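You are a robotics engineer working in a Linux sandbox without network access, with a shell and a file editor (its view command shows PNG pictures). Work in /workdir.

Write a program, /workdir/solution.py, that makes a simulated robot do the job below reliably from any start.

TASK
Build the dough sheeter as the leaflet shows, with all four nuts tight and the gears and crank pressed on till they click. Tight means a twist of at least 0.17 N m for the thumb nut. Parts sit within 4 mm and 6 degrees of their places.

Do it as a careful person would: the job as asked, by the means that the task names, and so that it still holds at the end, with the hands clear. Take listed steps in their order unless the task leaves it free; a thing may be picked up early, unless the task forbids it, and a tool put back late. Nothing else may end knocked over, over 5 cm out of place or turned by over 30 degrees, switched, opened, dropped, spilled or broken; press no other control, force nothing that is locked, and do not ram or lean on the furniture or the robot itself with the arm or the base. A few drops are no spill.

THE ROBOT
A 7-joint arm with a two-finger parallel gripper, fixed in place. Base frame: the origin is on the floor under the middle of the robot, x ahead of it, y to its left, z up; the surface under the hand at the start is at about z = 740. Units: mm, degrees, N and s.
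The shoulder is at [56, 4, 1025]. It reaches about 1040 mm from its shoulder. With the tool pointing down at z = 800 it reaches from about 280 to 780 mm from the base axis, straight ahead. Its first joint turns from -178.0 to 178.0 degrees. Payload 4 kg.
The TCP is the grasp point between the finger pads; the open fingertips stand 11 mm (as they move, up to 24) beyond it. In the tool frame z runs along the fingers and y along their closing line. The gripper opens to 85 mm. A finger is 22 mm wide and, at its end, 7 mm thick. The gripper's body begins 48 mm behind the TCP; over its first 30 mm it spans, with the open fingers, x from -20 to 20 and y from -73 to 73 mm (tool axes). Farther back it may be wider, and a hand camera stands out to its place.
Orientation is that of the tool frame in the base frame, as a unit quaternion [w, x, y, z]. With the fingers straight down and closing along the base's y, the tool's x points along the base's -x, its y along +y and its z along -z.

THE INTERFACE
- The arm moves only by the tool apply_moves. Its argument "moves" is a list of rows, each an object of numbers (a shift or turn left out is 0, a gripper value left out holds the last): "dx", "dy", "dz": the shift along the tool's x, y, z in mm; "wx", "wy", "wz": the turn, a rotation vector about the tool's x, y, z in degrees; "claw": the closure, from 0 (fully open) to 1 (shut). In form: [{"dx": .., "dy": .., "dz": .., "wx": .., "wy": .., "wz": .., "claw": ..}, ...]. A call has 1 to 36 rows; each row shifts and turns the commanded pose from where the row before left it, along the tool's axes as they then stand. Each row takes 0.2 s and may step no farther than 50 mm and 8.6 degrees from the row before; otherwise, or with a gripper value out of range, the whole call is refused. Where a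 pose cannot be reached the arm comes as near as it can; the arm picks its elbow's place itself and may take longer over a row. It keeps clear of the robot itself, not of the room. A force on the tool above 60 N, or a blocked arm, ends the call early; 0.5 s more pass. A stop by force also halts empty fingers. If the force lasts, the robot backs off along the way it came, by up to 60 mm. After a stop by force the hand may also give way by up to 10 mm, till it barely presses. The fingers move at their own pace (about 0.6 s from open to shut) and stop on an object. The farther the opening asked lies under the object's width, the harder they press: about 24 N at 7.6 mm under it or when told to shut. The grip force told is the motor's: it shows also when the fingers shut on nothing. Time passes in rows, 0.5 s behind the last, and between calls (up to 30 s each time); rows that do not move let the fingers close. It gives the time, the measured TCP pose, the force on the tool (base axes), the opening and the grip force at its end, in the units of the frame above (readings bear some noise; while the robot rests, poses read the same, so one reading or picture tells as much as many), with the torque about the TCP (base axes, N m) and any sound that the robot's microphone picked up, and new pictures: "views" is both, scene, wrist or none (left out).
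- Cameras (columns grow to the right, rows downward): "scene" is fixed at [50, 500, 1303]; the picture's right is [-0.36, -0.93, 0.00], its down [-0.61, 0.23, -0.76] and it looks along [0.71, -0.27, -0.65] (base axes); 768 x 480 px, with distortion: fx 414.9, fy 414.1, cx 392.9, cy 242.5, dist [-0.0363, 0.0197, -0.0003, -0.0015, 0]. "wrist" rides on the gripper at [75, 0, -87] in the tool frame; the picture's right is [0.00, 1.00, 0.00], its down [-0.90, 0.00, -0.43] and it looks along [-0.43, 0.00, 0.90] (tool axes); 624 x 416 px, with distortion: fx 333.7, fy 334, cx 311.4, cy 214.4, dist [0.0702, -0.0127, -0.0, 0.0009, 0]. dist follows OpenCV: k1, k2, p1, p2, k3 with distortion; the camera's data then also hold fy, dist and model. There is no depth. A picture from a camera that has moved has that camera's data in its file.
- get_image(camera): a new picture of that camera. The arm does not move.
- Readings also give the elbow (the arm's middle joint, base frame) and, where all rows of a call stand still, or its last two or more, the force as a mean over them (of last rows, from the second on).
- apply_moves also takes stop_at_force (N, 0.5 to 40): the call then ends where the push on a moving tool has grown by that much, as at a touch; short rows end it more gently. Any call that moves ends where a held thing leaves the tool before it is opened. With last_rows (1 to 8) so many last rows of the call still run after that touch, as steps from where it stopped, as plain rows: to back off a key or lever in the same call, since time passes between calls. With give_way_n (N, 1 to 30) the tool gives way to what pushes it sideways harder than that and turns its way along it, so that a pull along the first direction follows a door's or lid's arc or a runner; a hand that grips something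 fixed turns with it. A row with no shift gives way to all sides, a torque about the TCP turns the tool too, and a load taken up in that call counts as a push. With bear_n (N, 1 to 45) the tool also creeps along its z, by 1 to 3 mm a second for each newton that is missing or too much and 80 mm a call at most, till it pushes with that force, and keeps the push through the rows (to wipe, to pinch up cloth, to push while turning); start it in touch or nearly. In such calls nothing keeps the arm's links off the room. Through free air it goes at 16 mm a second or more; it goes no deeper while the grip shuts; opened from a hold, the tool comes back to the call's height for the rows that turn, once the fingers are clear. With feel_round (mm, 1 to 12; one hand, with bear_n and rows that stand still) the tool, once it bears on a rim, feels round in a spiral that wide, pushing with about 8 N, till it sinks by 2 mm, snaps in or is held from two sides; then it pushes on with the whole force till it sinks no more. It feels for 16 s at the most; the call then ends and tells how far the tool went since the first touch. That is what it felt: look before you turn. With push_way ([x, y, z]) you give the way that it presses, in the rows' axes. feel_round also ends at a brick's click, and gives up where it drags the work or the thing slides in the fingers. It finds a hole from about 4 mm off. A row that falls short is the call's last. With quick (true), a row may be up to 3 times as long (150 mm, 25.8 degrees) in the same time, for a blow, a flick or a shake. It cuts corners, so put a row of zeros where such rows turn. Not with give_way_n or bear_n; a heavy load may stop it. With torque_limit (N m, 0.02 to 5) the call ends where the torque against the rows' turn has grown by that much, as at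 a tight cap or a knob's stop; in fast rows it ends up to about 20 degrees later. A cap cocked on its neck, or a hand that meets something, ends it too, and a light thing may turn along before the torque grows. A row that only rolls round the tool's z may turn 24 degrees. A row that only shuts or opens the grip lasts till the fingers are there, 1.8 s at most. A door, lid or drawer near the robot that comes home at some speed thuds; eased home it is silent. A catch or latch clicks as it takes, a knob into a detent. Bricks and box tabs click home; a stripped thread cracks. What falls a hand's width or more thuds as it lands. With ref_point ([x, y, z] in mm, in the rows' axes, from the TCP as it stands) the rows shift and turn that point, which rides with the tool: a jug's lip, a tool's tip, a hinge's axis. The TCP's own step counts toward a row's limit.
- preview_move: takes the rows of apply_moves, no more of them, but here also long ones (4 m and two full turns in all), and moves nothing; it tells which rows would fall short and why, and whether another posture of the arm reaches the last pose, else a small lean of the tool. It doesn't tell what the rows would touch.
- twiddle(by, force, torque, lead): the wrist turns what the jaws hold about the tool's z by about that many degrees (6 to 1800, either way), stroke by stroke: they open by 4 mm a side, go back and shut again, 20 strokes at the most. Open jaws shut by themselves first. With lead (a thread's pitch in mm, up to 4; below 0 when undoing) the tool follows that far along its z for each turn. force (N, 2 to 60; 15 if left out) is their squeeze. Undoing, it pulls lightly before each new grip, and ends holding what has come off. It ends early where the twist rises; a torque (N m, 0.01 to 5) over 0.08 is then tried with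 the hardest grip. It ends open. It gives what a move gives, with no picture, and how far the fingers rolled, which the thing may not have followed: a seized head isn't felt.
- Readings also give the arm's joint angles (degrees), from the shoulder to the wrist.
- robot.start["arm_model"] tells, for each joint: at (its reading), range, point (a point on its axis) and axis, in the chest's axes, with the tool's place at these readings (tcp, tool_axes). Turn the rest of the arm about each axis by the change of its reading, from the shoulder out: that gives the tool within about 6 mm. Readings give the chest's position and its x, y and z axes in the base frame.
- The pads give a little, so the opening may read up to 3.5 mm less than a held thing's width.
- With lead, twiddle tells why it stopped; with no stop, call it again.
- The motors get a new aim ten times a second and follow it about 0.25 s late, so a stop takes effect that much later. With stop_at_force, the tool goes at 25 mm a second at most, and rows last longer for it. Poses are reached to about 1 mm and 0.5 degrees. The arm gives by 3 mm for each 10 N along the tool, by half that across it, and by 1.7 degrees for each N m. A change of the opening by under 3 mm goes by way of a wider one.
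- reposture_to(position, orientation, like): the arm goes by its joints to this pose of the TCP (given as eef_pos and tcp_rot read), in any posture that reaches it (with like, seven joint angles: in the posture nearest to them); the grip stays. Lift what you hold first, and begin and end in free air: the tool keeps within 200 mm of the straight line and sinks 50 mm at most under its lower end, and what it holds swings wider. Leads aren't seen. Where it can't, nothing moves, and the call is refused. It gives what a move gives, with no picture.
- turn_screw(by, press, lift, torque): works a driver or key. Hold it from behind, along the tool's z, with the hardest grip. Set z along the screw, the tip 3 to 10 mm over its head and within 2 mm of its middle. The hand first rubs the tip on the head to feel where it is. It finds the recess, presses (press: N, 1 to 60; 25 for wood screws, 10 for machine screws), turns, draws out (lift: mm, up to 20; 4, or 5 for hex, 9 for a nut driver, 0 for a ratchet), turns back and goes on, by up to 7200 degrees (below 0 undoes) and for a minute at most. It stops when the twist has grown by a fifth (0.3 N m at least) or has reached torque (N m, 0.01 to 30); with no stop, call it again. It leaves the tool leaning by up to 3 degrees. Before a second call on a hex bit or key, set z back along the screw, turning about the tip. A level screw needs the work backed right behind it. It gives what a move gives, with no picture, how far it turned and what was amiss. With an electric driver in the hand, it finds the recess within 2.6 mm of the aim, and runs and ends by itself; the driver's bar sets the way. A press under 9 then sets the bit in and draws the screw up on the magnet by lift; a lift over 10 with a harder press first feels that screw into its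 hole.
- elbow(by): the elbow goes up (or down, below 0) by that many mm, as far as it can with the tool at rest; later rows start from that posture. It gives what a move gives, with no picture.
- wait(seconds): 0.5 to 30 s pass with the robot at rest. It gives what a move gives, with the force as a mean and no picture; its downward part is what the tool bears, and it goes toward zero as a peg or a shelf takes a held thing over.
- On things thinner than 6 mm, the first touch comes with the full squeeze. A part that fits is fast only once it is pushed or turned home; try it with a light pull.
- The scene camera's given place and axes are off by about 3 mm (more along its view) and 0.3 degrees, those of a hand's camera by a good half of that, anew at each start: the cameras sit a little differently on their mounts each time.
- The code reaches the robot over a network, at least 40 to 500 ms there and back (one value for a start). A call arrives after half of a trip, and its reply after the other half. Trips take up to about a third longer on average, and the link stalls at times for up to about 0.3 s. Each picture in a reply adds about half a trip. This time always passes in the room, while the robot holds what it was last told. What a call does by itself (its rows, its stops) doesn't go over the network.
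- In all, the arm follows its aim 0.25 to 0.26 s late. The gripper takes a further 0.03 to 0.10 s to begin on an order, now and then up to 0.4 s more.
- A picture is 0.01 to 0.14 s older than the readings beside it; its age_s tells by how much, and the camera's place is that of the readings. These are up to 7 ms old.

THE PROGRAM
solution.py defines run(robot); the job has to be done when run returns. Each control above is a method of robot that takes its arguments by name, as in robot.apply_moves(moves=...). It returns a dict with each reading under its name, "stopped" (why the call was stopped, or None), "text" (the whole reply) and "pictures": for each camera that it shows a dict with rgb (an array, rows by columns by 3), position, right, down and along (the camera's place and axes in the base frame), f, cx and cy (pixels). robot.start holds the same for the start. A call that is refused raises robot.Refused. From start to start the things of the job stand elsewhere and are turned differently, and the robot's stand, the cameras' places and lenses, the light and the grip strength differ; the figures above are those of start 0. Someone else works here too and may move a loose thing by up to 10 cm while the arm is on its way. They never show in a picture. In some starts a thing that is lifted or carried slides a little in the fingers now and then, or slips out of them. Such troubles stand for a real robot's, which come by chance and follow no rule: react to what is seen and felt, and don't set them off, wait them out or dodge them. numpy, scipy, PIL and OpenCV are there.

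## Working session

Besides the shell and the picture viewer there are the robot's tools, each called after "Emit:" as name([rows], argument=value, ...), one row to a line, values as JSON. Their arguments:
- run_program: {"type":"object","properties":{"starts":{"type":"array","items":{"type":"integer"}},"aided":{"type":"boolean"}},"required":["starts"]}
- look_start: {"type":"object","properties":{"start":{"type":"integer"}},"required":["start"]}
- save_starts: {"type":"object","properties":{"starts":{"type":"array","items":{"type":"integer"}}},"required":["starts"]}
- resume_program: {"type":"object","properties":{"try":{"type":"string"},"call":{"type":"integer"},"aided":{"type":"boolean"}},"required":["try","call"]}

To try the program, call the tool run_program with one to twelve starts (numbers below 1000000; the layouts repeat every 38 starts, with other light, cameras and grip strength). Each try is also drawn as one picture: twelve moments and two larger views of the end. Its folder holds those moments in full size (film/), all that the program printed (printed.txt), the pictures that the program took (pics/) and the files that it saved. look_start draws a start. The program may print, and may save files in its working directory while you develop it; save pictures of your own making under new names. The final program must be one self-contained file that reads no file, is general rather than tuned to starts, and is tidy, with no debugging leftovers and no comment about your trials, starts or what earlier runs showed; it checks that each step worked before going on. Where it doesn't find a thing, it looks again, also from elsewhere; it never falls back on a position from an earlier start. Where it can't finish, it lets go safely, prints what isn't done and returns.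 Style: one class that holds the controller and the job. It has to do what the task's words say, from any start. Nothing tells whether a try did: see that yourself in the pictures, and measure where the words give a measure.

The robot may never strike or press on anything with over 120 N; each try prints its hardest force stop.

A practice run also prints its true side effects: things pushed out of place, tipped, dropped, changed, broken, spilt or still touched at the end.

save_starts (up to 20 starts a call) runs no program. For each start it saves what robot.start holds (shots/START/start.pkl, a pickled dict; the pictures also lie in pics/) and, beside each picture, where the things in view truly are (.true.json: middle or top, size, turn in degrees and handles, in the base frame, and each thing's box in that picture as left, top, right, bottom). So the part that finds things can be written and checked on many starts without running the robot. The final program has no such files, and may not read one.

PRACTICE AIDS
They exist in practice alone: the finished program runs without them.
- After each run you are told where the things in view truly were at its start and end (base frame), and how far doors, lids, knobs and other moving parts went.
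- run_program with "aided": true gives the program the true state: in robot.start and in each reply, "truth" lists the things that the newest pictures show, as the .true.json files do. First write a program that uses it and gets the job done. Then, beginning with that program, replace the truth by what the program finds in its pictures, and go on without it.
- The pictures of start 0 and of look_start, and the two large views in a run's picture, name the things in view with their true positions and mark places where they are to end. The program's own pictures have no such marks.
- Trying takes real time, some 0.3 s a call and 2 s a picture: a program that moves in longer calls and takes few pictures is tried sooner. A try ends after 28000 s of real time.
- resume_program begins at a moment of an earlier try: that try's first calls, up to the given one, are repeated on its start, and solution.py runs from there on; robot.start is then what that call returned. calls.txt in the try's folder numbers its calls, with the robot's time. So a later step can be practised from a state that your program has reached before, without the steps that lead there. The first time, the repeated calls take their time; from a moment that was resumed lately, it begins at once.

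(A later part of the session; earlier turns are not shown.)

```bash
cd /workdir && cat src/f_job.py
```

```text
    # Choosing a grip

    def way(self, step):
        return self.base.pose[:3, :3] @ step.way

    def effort(self, T, lean):
        """Cost of holding the tool in a pose; infinite if it leans farther than allowed."""
        angle = np.degrees(np.arccos(np.clip(-T[2, 2], -1, 1)))
        return np.inf if angle > lean + 0.5 else angle / 10 + self.strain(T)

    def takings(self, name, place):
        """For each grip that the arm reaches on a part at a place, the ways to take it as (cost, a pose that looks the same)."""
        alike = place @ np.array(KINDS[name].same)
        for grip in KINDS[name].grips:
            ways = [(self.effort(T @ grip.pose, 53), T) for T in alike[(alike @ grip.pose)[:, 2, 2] < -0.6]]
            ways = [way for way in ways if way[0] < np.inf]
            if ways:
                yield grip, ways

    def mountings(self, step):
        """The grips, and the turns of the part, with which the arm reaches a step's seat; the easiest first."""
        options, back = [], pose(-self.way(step) * (step.travel + step.gap))
        for spin, grip in product(step.spins, KINDS[step.name].grips):
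            T = self.base.pose @ step.seat @ spin @ grip.pose
            if T[2, 2] < -0.6 and not grip.rough and self.effort(T, step.lean) < np.inf:
                options.append(Item(cost=grip.cost + 1.5 * self.effort(T, step.lean) + self.strain(back @ T), grip=grip, spin=spin))
        return sorted((option for option in options if option.cost < np.inf), key=lambda option: option.cost)

    def can_take(self, part, place, grip):
        """The opening with which the hand can come down to a grip on a part at a place; None if it cannot."""
        T, own, others = place @ grip.pose, [(KINDS[part.name].shape, place)], self.pieces(part)
        for room, margin in ((16, 3), (9, 3), (6, 1.5))[:2 + grip.rough] if self.clear([T], grip.width, 2, others) else ():
            path = [T, T @ at(z=-20), T @ at(z=-45)]
            if self.clear(path, grip.width + room, margin, others) and self.clear(path, grip.width + room, 1, own):
                return min(grip.width + room, 85) if self.can_approach(T, grip.width + room, others + own) else None
        return None

    def can_mount(self, step, spin, grip, things, leeway=0):
        """How far short of the seat the hand has to let go with a grip; None if the things keep it from mounting the part so.

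        A roller gives way along its axis, so a part that snaps on to it needs room beyond its seat.
        """
        T, way = self.base.pose @ step.seat @ spin @ grip.pose, self.way(step)
        for short in range(0, step.short + 1, 2):
            last = pose(way * (2.5 * step.snaps - short)) @ T
            if self.clear([last, pose(-way * 12) @ last, last @ at(z=-35)], grip.width + 7 - 2 * leeway, max(1.5 - leeway, 0.01), things):
                load, first = [(KINDS[step.name].shape, inv(grip.pose))], pose(-way * (step.travel + step.gap)) @ T
                free = leeway or self.open_above(first, grip.width, things, load) and self.clear([self.hover(last, [95])], 85, 3, things)
                return short if free else None
        return None

    def plan(self, part, step):
        """The easiest grip with which a part can be both taken and mounted."""
        ways = {id(grip): found for grip, found in self.takings(part.name, part.pose)}
        options = [(mounting.cost + cost, mounting, T) for mounting in self.mountings(step) for cost, T in ways.get(id(mounting.grip), ())]
        shorts, openings = {}, {}
        for _, mounting, T in sorted(options, key=lambda option: option[0]):
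            grip, key = mounting.grip, (id(mounting.grip), id(T))
            if id(mounting) not in shorts:
                shorts[id(mounting)] = self.can_mount(step, mounting.spin, grip, self.pieces(part))
            if shorts[id(mounting)] is not None:
                if key not in openings:
                    openings[key] = self.can_take(part, T, grip)
                if openings[key]:
                    return Item(**vars(grip), opening=openings[key], same=inv(part.pose) @ T, spin=mounting.spin, short=shorts[id(mounting)])
        return None

    def comfort(self, part):
        """Map over FLOOR of how good a place is for a part: open, within easy reach and away from the sheeter."""
        room = room_in(self.table * (1 - footprints(self.pieces(part)))) - KINDS[part.name].shape.radius
        radius = np.linalg.norm(FLOOR[..., :2] - self.shoulder[:2], axis=2)
        yard = np.linalg.norm(FLOOR - put(self.base.pose, (40, 0, 0)), axis=2)
        return np.minimum(room, 70) - np.maximum(abs(radius - 480), 80) / 2 + np.minimum(yard, 300) / 4, room

    def free_spots(self, part):
        """Good places on the table for a part, the best first."""
        merit, room = self.comfort(part)
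        merit = np.where(room < 10, -np.inf, merit - np.linalg.norm(FLOOR - part.pose[:3, 3], axis=2) / 15)
        for _ in range(4):
            if merit.max() > -np.inf:
                spot = FLOOR.reshape(-1, 3)[merit.argmax()]
                merit[np.linalg.norm(FLOOR - spot, axis=2) < 80] = -np.inf
                yield spot

    def regrips(self, part, place, ladder):
        """Grips that can take a part from a place and set it down as on a rung of the ladder, each with its rung."""
        takings = list(self.takings(part.name, place))
        for rank, rest in ladder:
            fitting = [(grip, ways) for grip, ways in takings
                       if (rest @ grip.pose)[2, 2] < -0.6 and self.clear([at(z=TABLE) @ rest @ grip.pose], grip.width + 9, 1, [])]
            options = [(grip.cost + cost + 3 * (rest @ grip.pose)[2, 2], grip, T) for grip, ways in fitting for cost, T in ways]
            for _, grip, T in sorted(options, key=lambda option: option[0]):
                opening = self.can_take(part, T, grip)
                if opening:
                    yield Item(**vars(grip), opening=opening, same=inv(place) @ T), (rank, rest)

    def plan_place(self, part, grip, rung, spots, dead_ends):
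        """A place at one of the spots where the hand can set a part down as on a rung, and from where it can go on to a better one."""
        rank, rest = rung
        better = [other for other in KINDS[part.name].ladder if other[0] < rank]
        for spot in spots:
            places = [(self.strain(T @ grip.pose), T) for T in (at(*spot, yaw) @ rest for yaw in range(0, 360, 20))]
            for strain, place in sorted(places, key=lambda option: option[0]):
                if strain < np.inf and place.tobytes() not in dead_ends and self.can_take(part, place, grip):
                    if not better or any(self.regrips(part, place, better)):
                        return place
                    dead_ends.add(place.tobytes())
        return None

    def plan_shift(self, part):
        """A grip and a place to set a part down so that it stands upright within easy reach, or comes nearer to that."""
        spots, dead_ends = list(self.free_spots(part)), set()
        for grasp, rung in self.regrips(part, part.pose, KINDS[part.name].ladder):
            grasp.place = self.plan_place(part, grasp, rung, spots, dead_ends)
            if grasp.place is not None:
                return grasp
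        return None

    def pushing_poses(self, part, way):
        """Poses in which the shut fingers stand just behind a part that is to slide along a way; the most upright first."""
        skin = put(part.pose, KINDS[part.name].shape.skin)
        foot = np.r_[put(part.pose, KINDS[part.name].shape.bulk).mean(0)[:2], skin[:, 2].min()]
        leans = [np.zeros(3)] + [put(at(yaw=yaw), slope * way) for slope in (0.35, 0.75, 1.3) for yaw in range(0, 360, 45)]
        for lean, across in product(leans, (way, -way, cross(Z, way), cross(way, Z))):
            T = frame(foot, lean - Z, across) @ at(z=-fingertip(0))
            T = at(z=foot[2] + 3 - put(T, fingers(0).skin)[:, 2].min()) @ T
            for back in range(16, 130, 8) if self.strain(T) < np.inf else ():
                start = pose(-back * way) @ T
                if clearance([(fingers(0), start), (fingers(0), start @ at(z=-25))], [piece(part)], 4) >= 4:
                    yield start
                    break

    def plan_nudge(self, part):
        """The pose from which the shut fingers can slide a part to a better place, and their shift."""
        shape, others, merit = KINDS[part.name].shape, self.pieces(part), self.comfort(part)[0]
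        middle, edge = put(part.pose, shape.bulk).mean(0), room_in(self.table)
        for distance, obstacles in ((65, others), (30, others), (50, self.pieces(*self.loose()))):
            ways = [way for way in (put(at(yaw=yaw), X) for yaw in range(0, 360, 15)) if edge[cell(middle + distance * way)] > 45]
            for way in sorted(ways, key=lambda way: -merit[cell(middle + 70 * way)]):
                if clearance([(shape, pose(way * distance * s + 3 * Z) @ part.pose) for s in (0.3, 0.65, 1)], obstacles, 0.5) < 0.5:
                    continue
                for T in self.pushing_poses(part, way):
                    path = [pose(way * s) @ T for s in np.linspace(0, distance + 8, 5)]
                    if (self.strain(T) + self.strain(path[-1]) < np.inf and self.clear([T, T @ at(z=-20), T @ at(z=-45)], 0, 3, others)
                            and self.clear(path + [path[-1] @ at(z=-40)], 0, 2, obstacles)
                            and self.can_approach(T, 0, self.pieces()) and self.can_approach(path[-1], 0, others)):
                        return T, way * (distance + 8)
        return None

    # Taking and setting down

    def take(self, part, choose):
        """Looks at a part from close above, grips it as `choose` plans, and lifts it."""
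        for _ in range(3):
            grasp, before = choose(), part.pose
            if grasp is None:
                raise RuntimeError(f'there is no grip on the {part.name}')
            self.approach(part.pose @ grasp.same @ grasp.pose)
            view = self.view()
            plain = self.find_again(part, [view])
            LOG.picture('take', view, [piece(part)], self.pieces(part)) #DEV
            if not plain:
                if not self.find_again(part, [view, self.best_view(part, view)]):
                    self.forget(part)
                    raise RuntimeError(f'the {part.name} is not where it was')
                self.approach(part.pose @ grasp.same @ grasp.pose)
            if apart(before, part.pose)[0] < 3:
                break
        part.pose = grasp.origin = part.pose @ grasp.same
        if not self.close_on(part, grasp):
            self.forget(part)
            raise RuntimeError(f'the fingers missed the {part.name}')
        self.glide(self.reachable(at(z=24) @ self.aim), 12)

    def close_on(self, part, grasp):
        """Comes down from just above a part and grips it; tells whether the fingers got it."""
        goal = part.pose @ grasp.pose
        LOG('grasp', part.name, self.polar(goal), 'opening', grasp.opening, grasp.pose[:3, 3]) #DEV
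        above = np.clip(fingertip(grasp.width) - put(inv(grasp.pose), KINDS[part.name].shape.skin)[:, 2].min() + 8, 20, 45)
        self.set_width(grasp.opening)
        self.glide(goal @ at(z=-above), 25)
        self.settle(goal @ at(z=-above), 1.5)
        blocked = self.glide(goal, 5, stop_at_force=10) and apart(goal, self.tool())[0] > 2.5
        if not blocked:
            self.set_width(0)
        if blocked or not -4.5 < self.width() - grasp.width < 3 or self.width() < 1:
            self.set_width(grasp.opening)
            self.back_off()
            return False
        grasp.grip = inv(self.tool()) @ part.pose
        grasp.grip[1, 3] = inv(grasp.pose)[1, 3]
        self.held, self.grasp = part, grasp
        return True

    def let_go(self, room):
        self.relax()
        if self.held:
            self.held.pose, self.held = self.tool() @ self.grasp.grip, None
        self.set_width(min(self.grasp.width + room, 85))

    def set_down(self, place):
        """Sets the part in the hand on the table; one that is left to tip over has to be found again."""
        part, goal = self.held, place @ inv(self.grasp.grip)
        self.travel(self.reachable(at(z=26) @ goal))
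        self.glide(at(z=12) @ goal, 5, stop_at_force=4)
        self.glide(at(z=-6) @ goal, 1.5, stop_at_force=4)
        self.let_go(9)
        part.pose = place
        self.back_off()
        if abs(place[2, :3]).max() < 0.99:
            self.forget(part)

    def put_away(self):
        """Sets the part in the hand down on the table."""
        part, grip = self.held, Item(pose=inv(self.grasp.grip), width=self.grasp.width, rough=False)
        part.pose = self.tool() @ self.grasp.grip
        spots = list(self.free_spots(part))
        for rung in KINDS[part.name].ladder:
            place = self.plan_place(part, grip, rung, spots, set()) if (rung[1] @ grip.pose)[2, 2] < -0.55 else None
            if place is not None:
                return self.set_down(place)
        self.set_down(self.grasp.origin)

    def nudge(self, part, start, shift):
        """Slides a part along with the shut fingers; it has to be found again."""
        LOG('nudge', part.name, self.polar(start), shift) #DEV
        self.approach(start)
        self.set_width(0)
        self.glide(start @ at(z=-45), 25)
        if not self.glide(start, 5, stop_at_force=6):
            self.push(unit(shift), np.linalg.norm(shift), 5, 10)
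            self.glide(pose(-4 * unit(shift)) @ self.aim, 5)
        self.back_off()
        self.forget(part)

    def shift(self, part):
        """Gets a part to a better place, or else a neighbour that may keep the fingers from it."""
        near = [t for t in self.loose() if clearance([piece(t)], [piece(part)], 75) < 75]
        for thing in sorted(near, key=lambda t: apart(t.pose, part.pose)[0])[:3]:
            if self.plan_shift(thing):
                self.take(thing, lambda: self.plan_shift(thing))
                return self.set_down(self.grasp.place)
            nudge = self.plan_nudge(thing)
            if nudge:
                return self.nudge(thing, *nudge)
        self.forget(part)
        self.ruled_out.append(self.last_seen)
        raise RuntimeError(f'there is no grip on the {part.name}')

    # Making room

    def mounting(self, step):
        """The easiest mounting that the things which cannot be moved allow."""
        fixed = self.pieces(*self.loose())
        return next((m for m in self.mountings(step) if self.can_mount(step, m.spin, m.grip, fixed) is not None), None)

    def make_room(self, part, step):
        """Does one thing towards a part's being mountable: moves what is in the way, the sheeter, or the part itself."""
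        mounting = self.mounting(step)
        if mounting is None:
            shift = self.plan_drag()
            swept = [(KINDS['base'].shape, pose(share * shift) @ self.base.pose) for share in (0.5, 1)]
            blocking = [t for t in self.loose() if clearance(swept, [piece(t)], 15) < 15]
< truncated lines 265-303 >
...und = False
        if not self.close_on(Item(name=handle.name, pose=T), Item(**vars(grip), opening=opening)):
            raise RuntimeError('the fingers missed the sheeter')
        self.held, start = None, self.tool()
        for _ in range(2):
            rest = shift - (self.tool() - start)[:3, 3] * (1, 1, 0)
            if np.linalg.norm(rest) > 4:
                self.push(unit(rest), np.linalg.norm(rest), 4, 40)
        self.relax()
        self.lag = (self.tool() - start)[:3, 3] * (1, 1, 0)
        self.move_base(pose(self.lag))
        self.set_width(opening)
        self.back_off()
        self.regain_base()

    # Mounting

    def find_in_hand(self, view):
        """Measures how the part sits between the fingers; tells whether it has slid."""
        shape, tool, others = KINDS[self.held.name].shape, self.tool(), self.pieces()
        T, pivot, sag = tool @ self.grasp.grip, tool @ at(z=12), 1.5 * (self.grasp.width < 6)
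        motion, found, usual = fit([view], [(shape, T)], others, pivot, (1, 0.5, 0.15, 0.1 + sag, 0.15, 0.3), (5, 3, 2, 2))
        options = [(found + 0.09, motion @ T)]
        LOG('in hand', (inv(pivot) @ motion @ pivot)[:3, 3], turn_of(inv(pivot) @ motion @ pivot), f'found {found:.2f}') #DEV
        pitched = [pivot @ pose(turn=pitch * Y) @ inv(pivot) @ T for pitch in range(-24, 25, 3)]
        for guess in (T, scan([view], shape, pitched, grid(12, 1.5)[:, (0, 2, 1)] @ tool[:3, :3].T, 3)[0]):
            motion, found, seen = fit([view], [(shape, guess)], others, pivot, (3, 0.5, 3, 0.3 + sag, 3, 0.5), (10, 6, 4, 3, 2, 2))
            options.append((found * min(1, seen / (usual + 1)) ** 0.5 - apart(T, motion @ guess)[1] / 200, motion @ guess))
            m = inv(pivot) @ motion @ guess @ inv(T) @ pivot; LOG('  wide', m[:3, 3], turn_of(m), f'found {found:.2f} merit {options[-1][0]:.2f}') #DEV
        best = max(options, key=lambda option: option[0])[1]
        LOG.picture('hand', view, [(shape, best)] + [piece(t) for t in self.built()], []) #DEV
        self.grasp.grip = inv(tool) @ best
        distance, angle = apart(best, options[0][1])
        return distance > 2 or angle > 2

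    def seat(self, step):
        return self.base.pose @ step.seat @ self.grasp.spin

    def locate_seat(self, step, view):
        """The part's seat in the room, as the part that receives it really sits."""
        in_place = self.find_base([view])
        seat = self.seat(step)
        host = min((t for t in self.built() if t.name == step.host), key=lambda t: apart(t.pose, seat)[0])
        mouth = seat[:3, 3] + self.way(step) * ((KINDS[step.name].shape.skin @ step.way).max() - step.travel)
        motion, found, seen = fit([view], [piece(host)], self.surroundings(host), pose(mouth),
                                  (0.7, 0.7, 0.4 if step.snaps else 0.02, 0.02, 0.02, 0.3), (3, 2, 2), 45)
        LOG('host', host.name, (inv(seat) @ motion @ seat)[:3, 3], turn_of(motion), f'found {found:.2f} of {seen:.0f}') #DEV
        if not (in_place or found > 0.3 or self.base_certain):
            self.base_found = False
            raise RuntimeError('the base is not where it was')
        return motion @ seat

    def remaining(self, step, seat):
        """How far the part in the hand still is from its seat."""
        return (seat - self.tool() @ self.grasp.grip)[:3, 3] @ self.way(step)

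    def line_up(self, step):
        """Brings the part in the hand just before its host, and gives its seat in the room."""
        back = -self.way(step)
        for _ in range(3):
            goal = pose(back * (step.travel + step.gap)) @ self.seat(step) @ inv(self.grasp.grip)
            if apart(goal, self.aim)[0] > 4:
                self.travel(goal)
            view = self.view()
            LOG.dump(self, 'hand') #DEV
            if not self.find_in_hand(view):
                break
            LOG('TROUBLE', 'slid') #DEV
            self.grasp.short = self.can_mount(step, self.grasp.spin, Item(pose=inv(self.grasp.grip), width=self.grasp.width), self.pieces(), 3)
            if self.grasp.short is None or self.strain(self.seat(step) @ inv(self.grasp.grip)) == np.inf:
                raise RuntimeError(f'the {step.name} has slid too far in the fingers')
        seat = self.locate_seat(step, view)
        goal = pose(back * (step.travel + 3)) @ seat @ inv(self.grasp.grip)
        self.glide(goal, 10, stop_at_force=10)
        self.settle(goal)
        return seat

    def insert(self, step, seat):
        """Slides the part in the hand to its seat by touch; tells whether it got as far as the hand can bring it."""
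        way, clicks, self.base_certain = self.way(step), self.clicks, False
        enough = max(self.grasp.short, step.thread) + 2
        if self.push(way, 10, 1.5, 7) and self.remaining(step, seat) > max(step.travel - 4.5, enough):
            self.bear(way, [self.aim] * 3, feel_round=3)
        LOG('entered', self.remaining(step, seat) - step.travel) #DEV
        if self.remaining(step, seat) > enough + 7:
            self.push(way, self.remaining(step, seat) - enough - 3, 5, 10)
        for force in (7, 10, 13):
            if not step.thread or self.remaining(step, seat) > enough:
                self.push(way, self.remaining(step, seat) + 1.5 + force / 2, 1.5, force)
            LOG('seated', self.remaining(step, seat), (inv(seat) @ self.tool() @ self.grasp.grip)[:3, 3]) #DEV
            if self.clicks > clicks if step.snaps else self.remaining(step, seat) < enough:
                return True
            self.relax()
            if force == 7 and not step.snaps:
                self.wiggle(way)
            elif self.remaining(step, seat) > step.travel - 4.5:
                break
        return False

    def bear(self, way, poses, **options):
        """Moves through poses while pressing the part in the hand along a way."""
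        self.send(poses, bear_n=8, push_way=(way @ self.aim[:3, :3]).tolist(), **options)
        self.relax()

    def wiggle(self, way):
        """Moves the part in the hand round in small circles, turning it to and fro and pressing it, so that a corner that rests on a rim slips in."""
        axes = frame(self.aim[:3, 3], way, self.aim[:3, 1])
        turns = [(np.interp(row, (1, 5, 31, 35), (0, 1, 1, 0)), row * np.pi / 7) for row in range(36)]
        moves = [at(3 * size * np.cos(phase), 3 * size * np.sin(phase), 0, 1.8 * size * np.sin(0.6 * phase)) for size, phase in turns]
        self.bear(way, [axes @ move @ inv(axes) @ self.aim for move in moves])

    def twist(self, seat, squeeze, torque):
        """Turns a nut on by a few strokes with the hand centred on it; tells whether the twist rose to the torque."""
        centred = at(z=2) @ seat @ self.grasp.pose
        start = frame(centred[:3, 3], centred[:3, 2], self.aim[:3, 1])
        turn = self.reply['joint angles'][6] - 75
        self.send([start @ at(yaw=turn * share) for share in np.linspace(0, 1, int(abs(turn) / 22) + 2)])
        self.reply = self.robot.twiddle(by=150, force=squeeze, torque=torque, lead=1)
        self.aim = self.tool()
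        LOG.move(self, 0, None, dict(torque=torque)) #DEV
        return 'torque asked for' in self.reply['text']

    def tighten(self, seat):
        """Runs a nut down its rod till the twist is well over tight, then gives it a firm last turn; tells whether it got tight."""
        tight = any(self.twist(seat, 15 if count < 16 else 60, 1.5 * TIGHT) for count in range(24))
        if tight and not self.twist(seat, 60, 2.6 * TIGHT):
            self.twist(seat, 60, 2.6 * TIGHT)
        return tight

    def weigh_seat(self, step, part, views):
        """How well the pictures show a part on the way to its seat, and how far short of it."""
        kind, way, others = KINDS[part.name], self.way(step), self.pieces(part)
        if step.snaps:
            part.pose = scan(views, kind.shape, [part.pose @ turn for turn in turns(X, 5)], np.zeros((1, 3)), 3)[0]
        best = -1, 0
        for short in np.arange(0, step.travel, 4):
            T = pose(-way * short) @ part.pose
            motion, found, seen = fit(views, [(kind.shape, T)], others, T, np.r_[0.5 + 1.5 * abs(way @ T[:3, :3]), 0.7, 0.7, 0.7], (4, 3, 2, 2))
            merit = found * likeness(views, kind, motion @ T, others)
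            if merit > best[0] + 0.05:
                best = merit, (part.pose - motion @ T)[:3, 3] @ way
                LOG('check', part.name, f'{best[1]:.1f} found {found:.2f} {merit:.2f} of {seen:.0f}') #DEV
            if best[0] > 0.5:
                break
        if best[0] < 0.65 and step.travel < 10:
            motion, found, _ = fit(views, [(kind.shape, part.pose)], others, part.pose, (1, 1, 4, 3, 3, 1), (12, 9, 6, 4, 3, 2, 2))
            LOG('tilted', (motion @ part.pose - part.pose)[:3, 3], turn_of(motion), found) #DEV
            if found > best[0] + 0.1:
                best = found, (put(part.pose, kind.shape.skin) - put(motion @ part.pose, kind.shape.skin)).dot(way).max() - 1.5
        return best

    def inspect(self, step, part):
        """How well new pictures, from a second side if need be, show a part that was let go, and how far short of its seat."""
        views = [self.view()]
        self.find_base(views)
        merit, short = self.weigh_seat(step, part, views)
        if merit < 0.45 or short > 3:
            views.append(self.best_view(part, views[0]))
            self.find_base(views)
            merit, short = self.weigh_seat(step, part, views)
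        LOG.picture('check', views[-1], [piece(part)], self.pieces(part)) #DEV
        return merit, short

    def enter(self, step):
        """Brings the part in the hand to its seat, backing out and trying again if it sticks; gives the seat and whether it felt home."""
        for attempt in range(4):
            seat = self.line_up(step)
            home = self.insert(step, seat)
            deep = self.remaining(step, seat) < max(step.travel - 9 if attempt else 0, min(step.travel - 6, 6)) and not step.snaps
            if home or deep or self.push(-self.way(step), step.travel + step.gap - self.remaining(step, seat), 4, 12):
                return seat, home
            LOG('TROUBLE', 'stuck') #DEV
        self.base_found = False
        raise RuntimeError(f'the {step.name} does not go in')

    def secure(self, step, part, seat, home):
        """Lets a part go and looks whether it sits in its place; if it is short of that, takes it again and presses it on."""
        for attempt in range(4):
            in_hand = self.held is not None
            self.let_go(7)
            part.pose = seat
            tight = not step.thread or in_hand and self.tighten(seat)
            self.back_off()
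            merit, short = self.inspect(step, part)
            if merit < (0.3 if in_hand else 0.45):
                return home and tight and merit > 0.15
            if tight and short < (4.5 if home else 3 + attempt / 2):
                return True
            if attempt == 3:
                return False
            LOG('TROUBLE', f'short {short:.1f}') #DEV
            seat, way = self.seat(step), self.way(step)
            part.pose = pose(-way * max(short, self.grasp.short)) @ seat
            self.approach(part.pose @ self.grasp.pose)
            if self.close_on(part, self.grasp):
                with suppress(RuntimeError):
                    if not step.snaps and not step.thread:
                        self.wiggle(way)
                    self.push(way, short + 5, 1.5, 14)

    def mount(self, step):
        """Puts the part in the hand in its place, and makes sure that it is there; one that slips out on its way in may have got there."""
        part = self.held
        try:
            seat, home = self.enter(step)
        except RuntimeError:
            seat, home = self.seat(step), False
            if self.held or np.linalg.norm(cross((part.pose - seat)[:3, 3], self.way(step))) > 12:
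                raise
        self.forget(part)
        self.things.append(part)
        part.seated = True
        try:
            step.part = part if self.secure(step, part, seat, home) else None
        finally:
            self.forget(part)
            if step.part:
                self.things.append(part)
            elif self.held:
                self.let_go(7)
                self.back_off()
        if not step.part:
            raise RuntimeError(f'the {step.name} is not in its place')

    # The job

    def build(self, step):
        """Works at a step till it is done, putting right what goes wrong on the way."""
        troubles, self.failed = [], []
        for attempt in range(24):
            self.target = None
            try:
                if self.held:
                    self.put_away()
                if not self.base_found:
                    self.regain_base()
                if step.name in self.missing() or attempt and self.missing():
                    self.search()
                parts = [t for t in self.loose() if t.name == step.name]
                if not parts:
                    raise RuntimeError(f'no {step.name} is in sight')
                part = min(parts, key=lambda t: apart(t.pose, self.base.pose @ step.seat)[0])
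                if self.plan(part, step):
                    self.take(part, lambda: self.plan(part, step))
                    self.mount(step)
                    return
                self.make_room(part, step)
            except (RuntimeError, ValueError, self.robot.Refused) as error:
                LOG('TROUBLE', error if type(error) is RuntimeError else traceback.format_exc()[-700:]) #DEV
                troubles.append(str(error))
                if self.target is not None:
                    self.failed.append(self.target)
                if troubles.count(str(error)) > (3 if self.target is None else 6):
                    raise RuntimeError(error) from error
        raise RuntimeError(f'the {step.name} cannot be brought to its place')

    def finish(self):
        """Sets down what is still held and takes the hand clear."""
        if self.held:
            try:
                self.put_away()
            except RuntimeError:
                self.push(-Z, self.aim[2, 3] - TABLE, 5, 5)
                self.let_go(12)
        self.glide(self.reachable(at(z=max(20, 1080 - self.aim[2, 3])) @ self.aim), 25)

    def run(self):
        try:
            if not LOG.resume(self): #DEV
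                self.survey()
            for step in self.steps:
                LOG.save(self, step) #DEV
                if 'truth' in self.robot.start and (step.name in SKIP or str(LOG.i) in SKIP) or step.part: continue #DEV
                self.build(step)
            LOG.final(self) #DEV
        except (RuntimeError, self.robot.Refused) as trouble:
            print(f'Stopped, as {trouble}. Not mounted:', ', '.join(step.name for step in self.steps if not step.part))
        self.finish()


def run(robot):
    Sheeter(robot).run()
```

```bash
cd /workdir && sed -n 262,306p src/f_job.py; cat src/z_dev.py; cat make.py; cat dev.py
```

```text
            shift = self.plan_drag()
            swept = [(KINDS['base'].shape, pose(share * shift) @ self.base.pose) for share in (0.5, 1)]
            blocking = [t for t in self.loose() if clearance(swept, [piece(t)], 15) < 15]
            return self.shift(blocking[0]) if blocking else self.drag(shift)
        blocking = [t for t in self.loose() if t is not part and self.can_mount(step, mounting.spin, mounting.grip, [piece(t)]) is None]
        self.shift(blocking[0] if blocking else part)

    def plan_drag(self):
        """The shortest shift of the sheeter on the table that gives the hand room for the steps that are left."""
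        fixed, shape = self.pieces(*self.built(), *self.loose()), KINDS['base'].shape
        for distance, angle in product((10, 30, 55, 85, 120, 160), (180, 135, 225, 90, 270)):
            way = put(at(yaw=yaw_of(self.base.pose) + angle), X)
            end = pose(way * (distance + 12)) @ self.base.pose
            if self.table[cell(put(end, shape.skin))].all() and clearance([(shape, end)], fixed, 8) >= 8:
                self.move_base(pose(way * distance))
                roomy = all(self.mounting(step) for step in self.steps if not step.part)
                self.move_base(pose(-way * distance))
                if roomy:
                    return way * (distance + 12)
        raise RuntimeError('there is no room round the sheeter')

    def drag(self, shift):
        """Slides the sheeter over the table by a firm part ahead of its middle, with a finger behind that part."""
        LOG('drag', shift) #DEV
        options, capped = [], sum(t.name == 'cap bar' for t in self.built()) == 2
        for handle in self.built():
            if handle.name not in ('base', 'cheek') + ('cap bar', 'steel roller') * capped:
                continue
            for grip, ways in self.takings(handle.name, handle.pose):
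                for cost, T in ways:
                    tool = T @ grip.pose
                    ahead, aside = (put(tool, 12 * Z) - put(self.base.pose, -25 * Y)) @ np.c_[unit(shift), cross(Z, unit(shift))]
                    cost += grip.cost + self.strain(pose(shift) @ tool) + abs(aside) / 10 - ahead / 40 - 20 * abs(tool[:3, 1] @ unit(shift))
                    options.append((cost, handle, grip, T))
        for cost, handle, grip, T in sorted(options, key=lambda option: option[0]):
            opening = cost < np.inf and not grip.rough and self.can_take(handle, T, grip)
            if opening:
                break
        else:
            raise RuntimeError('there is no grip on the sheeter')
        self.approach(T @ grip.pose)
        self.base_found = False
        if not self.close_on(Item(name=handle.name, pose=T), Item(**vars(grip), opening=opening)):
            raise RuntimeError('the fingers missed the sheeter')
        self.held, start = None, self.tool()


import pickle, time, traceback, base64, zlib
from PIL import Image
np.set_printoptions(suppress=True, precision=2, linewidth=200)
class Log:
    def __init__(s): s.f=None;s.calls=0;s.n=0;s.t0=time.time();s.me=None;s.said=[];s.i=-1
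    def __call__(s,*a):
        if s.f is None: s.f=open('log.txt','w')
        print(f"[{s.calls} {s.me.reply['time'] if s.me else 0:.0f}s {time.time()-s.t0:.0f}r]",*[x.replace('\n',' | ') if isinstance(x,str) else x for x in a],file=s.f,flush=True)
        if a[0]=='TROUBLE': s.said.append(f'{s.i}:{str(a[1])[-60:]}'.replace('the ',''))
    def move(s,me,n,width,o):
        r=me.reply;e=me.tool();known=('time','eef_pos','tcp_rot','force','mean force','moment','gripper_width','finger_force','joint angles','elbow','joints allow','chest')
        extra=' | '.join(l for l in r['text'].split('\n') if not l.startswith(known))
        extra=extra.replace('the force on the tool changed by as much as was asked','FORCE').replace("the commanded pose now lies on the row's line, as far along as the tool got",'')
        o=' '.join(f'{k[:4]}={v}' for k,v in o.items() if k!='push_way')
        s('   mv',n,'' if width is None else f'w{width:.0f}',o or '',e[:3,3].round(1),'e',(e-me.aim)[:3,3].round(1),f'{apart(e,me.aim)[1]:.1f}','F',r['force'],'M',r['moment'],'w',r['gripper_width'],'q',[round(r['joint angles'][i]) for i in(2,3,4,5,6)],extra)
    def picture(s,tag,v,pieces,others):
        im=cv2.resize(np.uint8(v.rgb),None,fx=1.5,fy=1.5,interpolation=cv2.INTER_CUBIC)
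        P,_=edges_of(v,list(pieces),list(others))
        for p in (project(v,put(inv(v.pose),P))+.5)*1.5-.5: cv2.circle(im,(int(p[0]*16),int(p[1]*16)),12,(0,255,0),-1,cv2.LINE_AA,4)
        Image.fromarray(im).save(f'v{s.calls:03d}_{s.i:02d}_{tag}.jpg',quality=88)
    def dump(s,me,tag):
        pickle.dump((s.calls,{k:v for k,v in vars(me).items() if k not in('robot','steps','table','reply')},{k:v for k,v in me.reply.items() if k!='pictures'}),open(f'd{s.calls:03d}_{s.i:02d}_{tag}.pkl','wb'))
    def truth(s,me,names):
        L=me.reply.get('truth');L=L if isinstance(L,list) else (L or {}).get('things',[])
        if L and me.last_seen is not None and s.i>=0: s('truth',*(f"{t['name'][-12:]}:{t['centre']}:y{t['yaw']}:t{t['tilt']}" for t in L if any(n in t['name'] for n in names)))
    def final(s,me):
        s.i=20;s('STEP 20 end')
        for v in me.views_of(put(me.base.pose,(60,-20,80)),300,(-120,0,120)): s.picture('end',v,[piece(t) for t in me.built()],[])
    def save(s,me,st):
        s.i=i=[k for k,t in enumerate(me.steps) if t is st][0]
        if me.steps[i].part: return
        s('STEP',i,me.steps[i].name)
        pickle.dump((s.calls,{k:v for k,v in vars(me).items() if k not in('robot','reply','steps')},[t.part for t in me.steps]),open(f'state{i:02d}.pkl','wb'))
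        if i>=STOP: raise SystemExit
    def resume(s,me):
        if not STATE: return False
        s.calls,d,parts=pickle.loads(zlib.decompress(base64.b64decode(STATE)));vars(me).update(d)
        for t,p in zip(me.steps,parts): t.part=p
        return True
LOG=Log()
class Counted:
    def __init__(s,r): s.r=r;s.start=r.start;s.Refused=r.Refused;s.dropped=set();s.rng=np.random.default_rng(int(r.start['pictures']['wrist']['rgb'].sum()))
    def __getattr__(s,k):
        f=getattr(s.r,k)
        def g(**kw):
            me=LOG.me
            if DROP and 'truth' in s.start and k=='apply_moves' and me.held and len(kw)==1 and len(kw['moves'])>11 and LOG.i not in s.dropped:
                s.dropped.add(LOG.i)
                if s.rng.random()<DROP*(2.5 if LOG.i in(12,19) else 1.5 if LOG.i>15 else 1):
                    m=[dict(r) for r in kw['moves']];j=int(s.rng.integers(1,len(m)-5));m[j]['claw']=max(0,1-(me.grasp.width+14)/85);m[j+3]['claw']=1.0;kw=dict(moves=m);LOG('TESTDROP',j,len(m))
            o=f(**kw);LOG.calls+=1
            return o
        return g
def run(robot):
    if STATE and 'wrist' not in (robot.start.get('pictures') or {}) or STATE and 'arm_model' not in robot.start:
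        me=Sheeter.__new__(Sheeter);me.robot=Counted(robot);me.reply=robot.start;me.steps=leaflet_steps()
    else: me=Sheeter(Counted(robot))
    LOG.me=me
    try:
        if 'experiment' in globals(): LOG.resume(me);experiment(me)
        else: me.run()
    except SystemExit: pass
    except Exception: LOG(traceback.format_exc());print(traceback.format_exc()[-250:])
    print('step',LOG.i,'real',round(time.time()-LOG.t0),'; '.join(LOG.said)[-300:])
"""make.py [final] [stop=N] [resume=runs/X:step] [exp=file]"""
import sys,glob,pickle,base64,zlib,re
a=dict(x.split('=') if '=' in x else (x,1) for x in sys.argv[1:])
fs=[f for f in sorted(glob.glob('/workdir/src/*.py')) if 'z_dev' not in f];s=''.join(open(f).read() for f in fs)
if 'final' in a:
    s=re.sub(r'( +)if not LOG.resume\(self\): #DEV\n +',r'\1',s)
    s=''.join(l for l in s.splitlines(True) if '#DEV' not in l)
else:
    st=''
    if 'resume' in a:
        d,i=a['resume'].split(':');raw=open(f'{d}/state{int(i):02d}.pkl','rb').read();st=base64.b64encode(zlib.compress(raw)).decode();print('call',pickle.loads(raw)[0])
    s+=f"\nSTOP={a.get('stop',99)}\nDROP={a.get('drop',0)}\nSTATE={st!r}\nSKIP={a.get('skip','').replace('_',' ').split(',')!r}\n"+open('/workdir/src/z_dev.py').read()
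    if 'exp' in a: s+=open(a['exp']).read()
compile(s,'solution.py','exec');open(a.get('out','/workdir/solution.py'),'w').write(s)
import numpy as np, cv2, json, pickle, glob, time, sys, os
from PIL import Image
np.set_printoptions(suppress=True,precision=2,linewidth=170)
for _f in sorted(glob.glob('/workdir/src/[0abc]_*.py')): exec(compile(open(_f).read(),_f,'exec'))
def loadpic(f):
    c=json.load(open(f[:-3]+'json'));c['rgb']=np.array(Image.open(f).convert('RGB'));return c
def sheet(ims,cols,path='/workdir/tmp/a.png'):
    ims=list(ims)
    while len(ims)%cols: ims.append(np.zeros_like(ims[0]))
    Image.fromarray(np.vstack([np.hstack(ims[i:i+cols]) for i in range(0,len(ims),cols)])).save(path)
def runviews(d,sel=slice(None),width=85):
    fs=sorted(glob.glob(f'{d}/pics/*wrist.png'));c0=loadpic(fs[0]);wood=wood_colour(c0['rgb']);v0=make_view(c0,np.eye(4),85,wood)
    st=pickle.load(open(f"/workdir/shots/{int(d.split('start')[-1])}/start.pkl",'rb'));T0=np.eye(4);T0[:3,:3]=Rotation.from_quat(np.roll(st['tcp_rot'],-1)).as_matrix();T0[:3,3]=st['eef_pos']
    M=inv(v0.given)@T0;out=[]
    for f in fs[sel]:
        c=loadpic(f);g=make_view(c,np.eye(4),85,wood).given;out.append(make_view(c,g@M,width,wood))
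    return out
def draw(v,pieces,others=(),scale=1,col=(0,255,0),im=None):
    if im is None: im=cv2.resize(np.uint8(v.rgb),None,fx=scale,fy=scale,interpolation=cv2.INTER_CUBIC)
    if pieces:
        P,_=edges_of(v,list(pieces),list(others))
        for p in (project(v,put(inv(v.pose),P))+.5)*scale-.5: cv2.circle(im,(int(p[0]*16),int(p[1]*16)),10,col,-1,cv2.LINE_AA,4)
    return im
def yaw_of(T): return np.degrees(np.arctan2(T[1,0],T[0,0]))
def closeup(v,pieces,others=(),size=360,half=None,col=(0,255,0),centre=None):
    sh,T=pieces[0];q=put(inv(v.pose)@T,sh.middle) if centre is None else put(inv(v.pose),centre);m=project(v,q);s=size/(2*(half or sh.radius*1.25)*v.K[0,0]/q[2])
    M=np.array([[s,0,size/2-s*m[0]],[0,s,size/2-s*m[1]]]);im=cv2.warpAffine(np.uint8(v.rgb),M,(size,size),flags=cv2.INTER_CUBIC)
    P,_=edges_of(v,list(pieces),list(others))
    for p in project(v,put(inv(v.pose),P))*s+M[:,2]: cv2.circle(im,(int(p[0]*16),int(p[1]*16)),14,col,-1,cv2.LINE_AA,4)
    return im
def state(d,i):
    c,v,parts=pickle.load(open(f'{d}/state{i:02d}.pkl','rb'));return Item(**v)
def callview(d,call,st,width=85):
    n=sum(1 for l in open(f'{d}/calls.txt') if 'get_image' in l and int(l.split()[0])<=call)
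    f=sorted(glob.glob(f'{d}/pics/*wrist.png'));c=loadpic(f[len(f)-sum('get_image' in l for l in open(f'{d}/calls.txt'))+n-1])
    g=make_view(c,np.eye(4),85,st.wood).given;v=make_view(c,g@inv(st.camera),width,st.wood);v.pose=v.given@st.correction;return v
```

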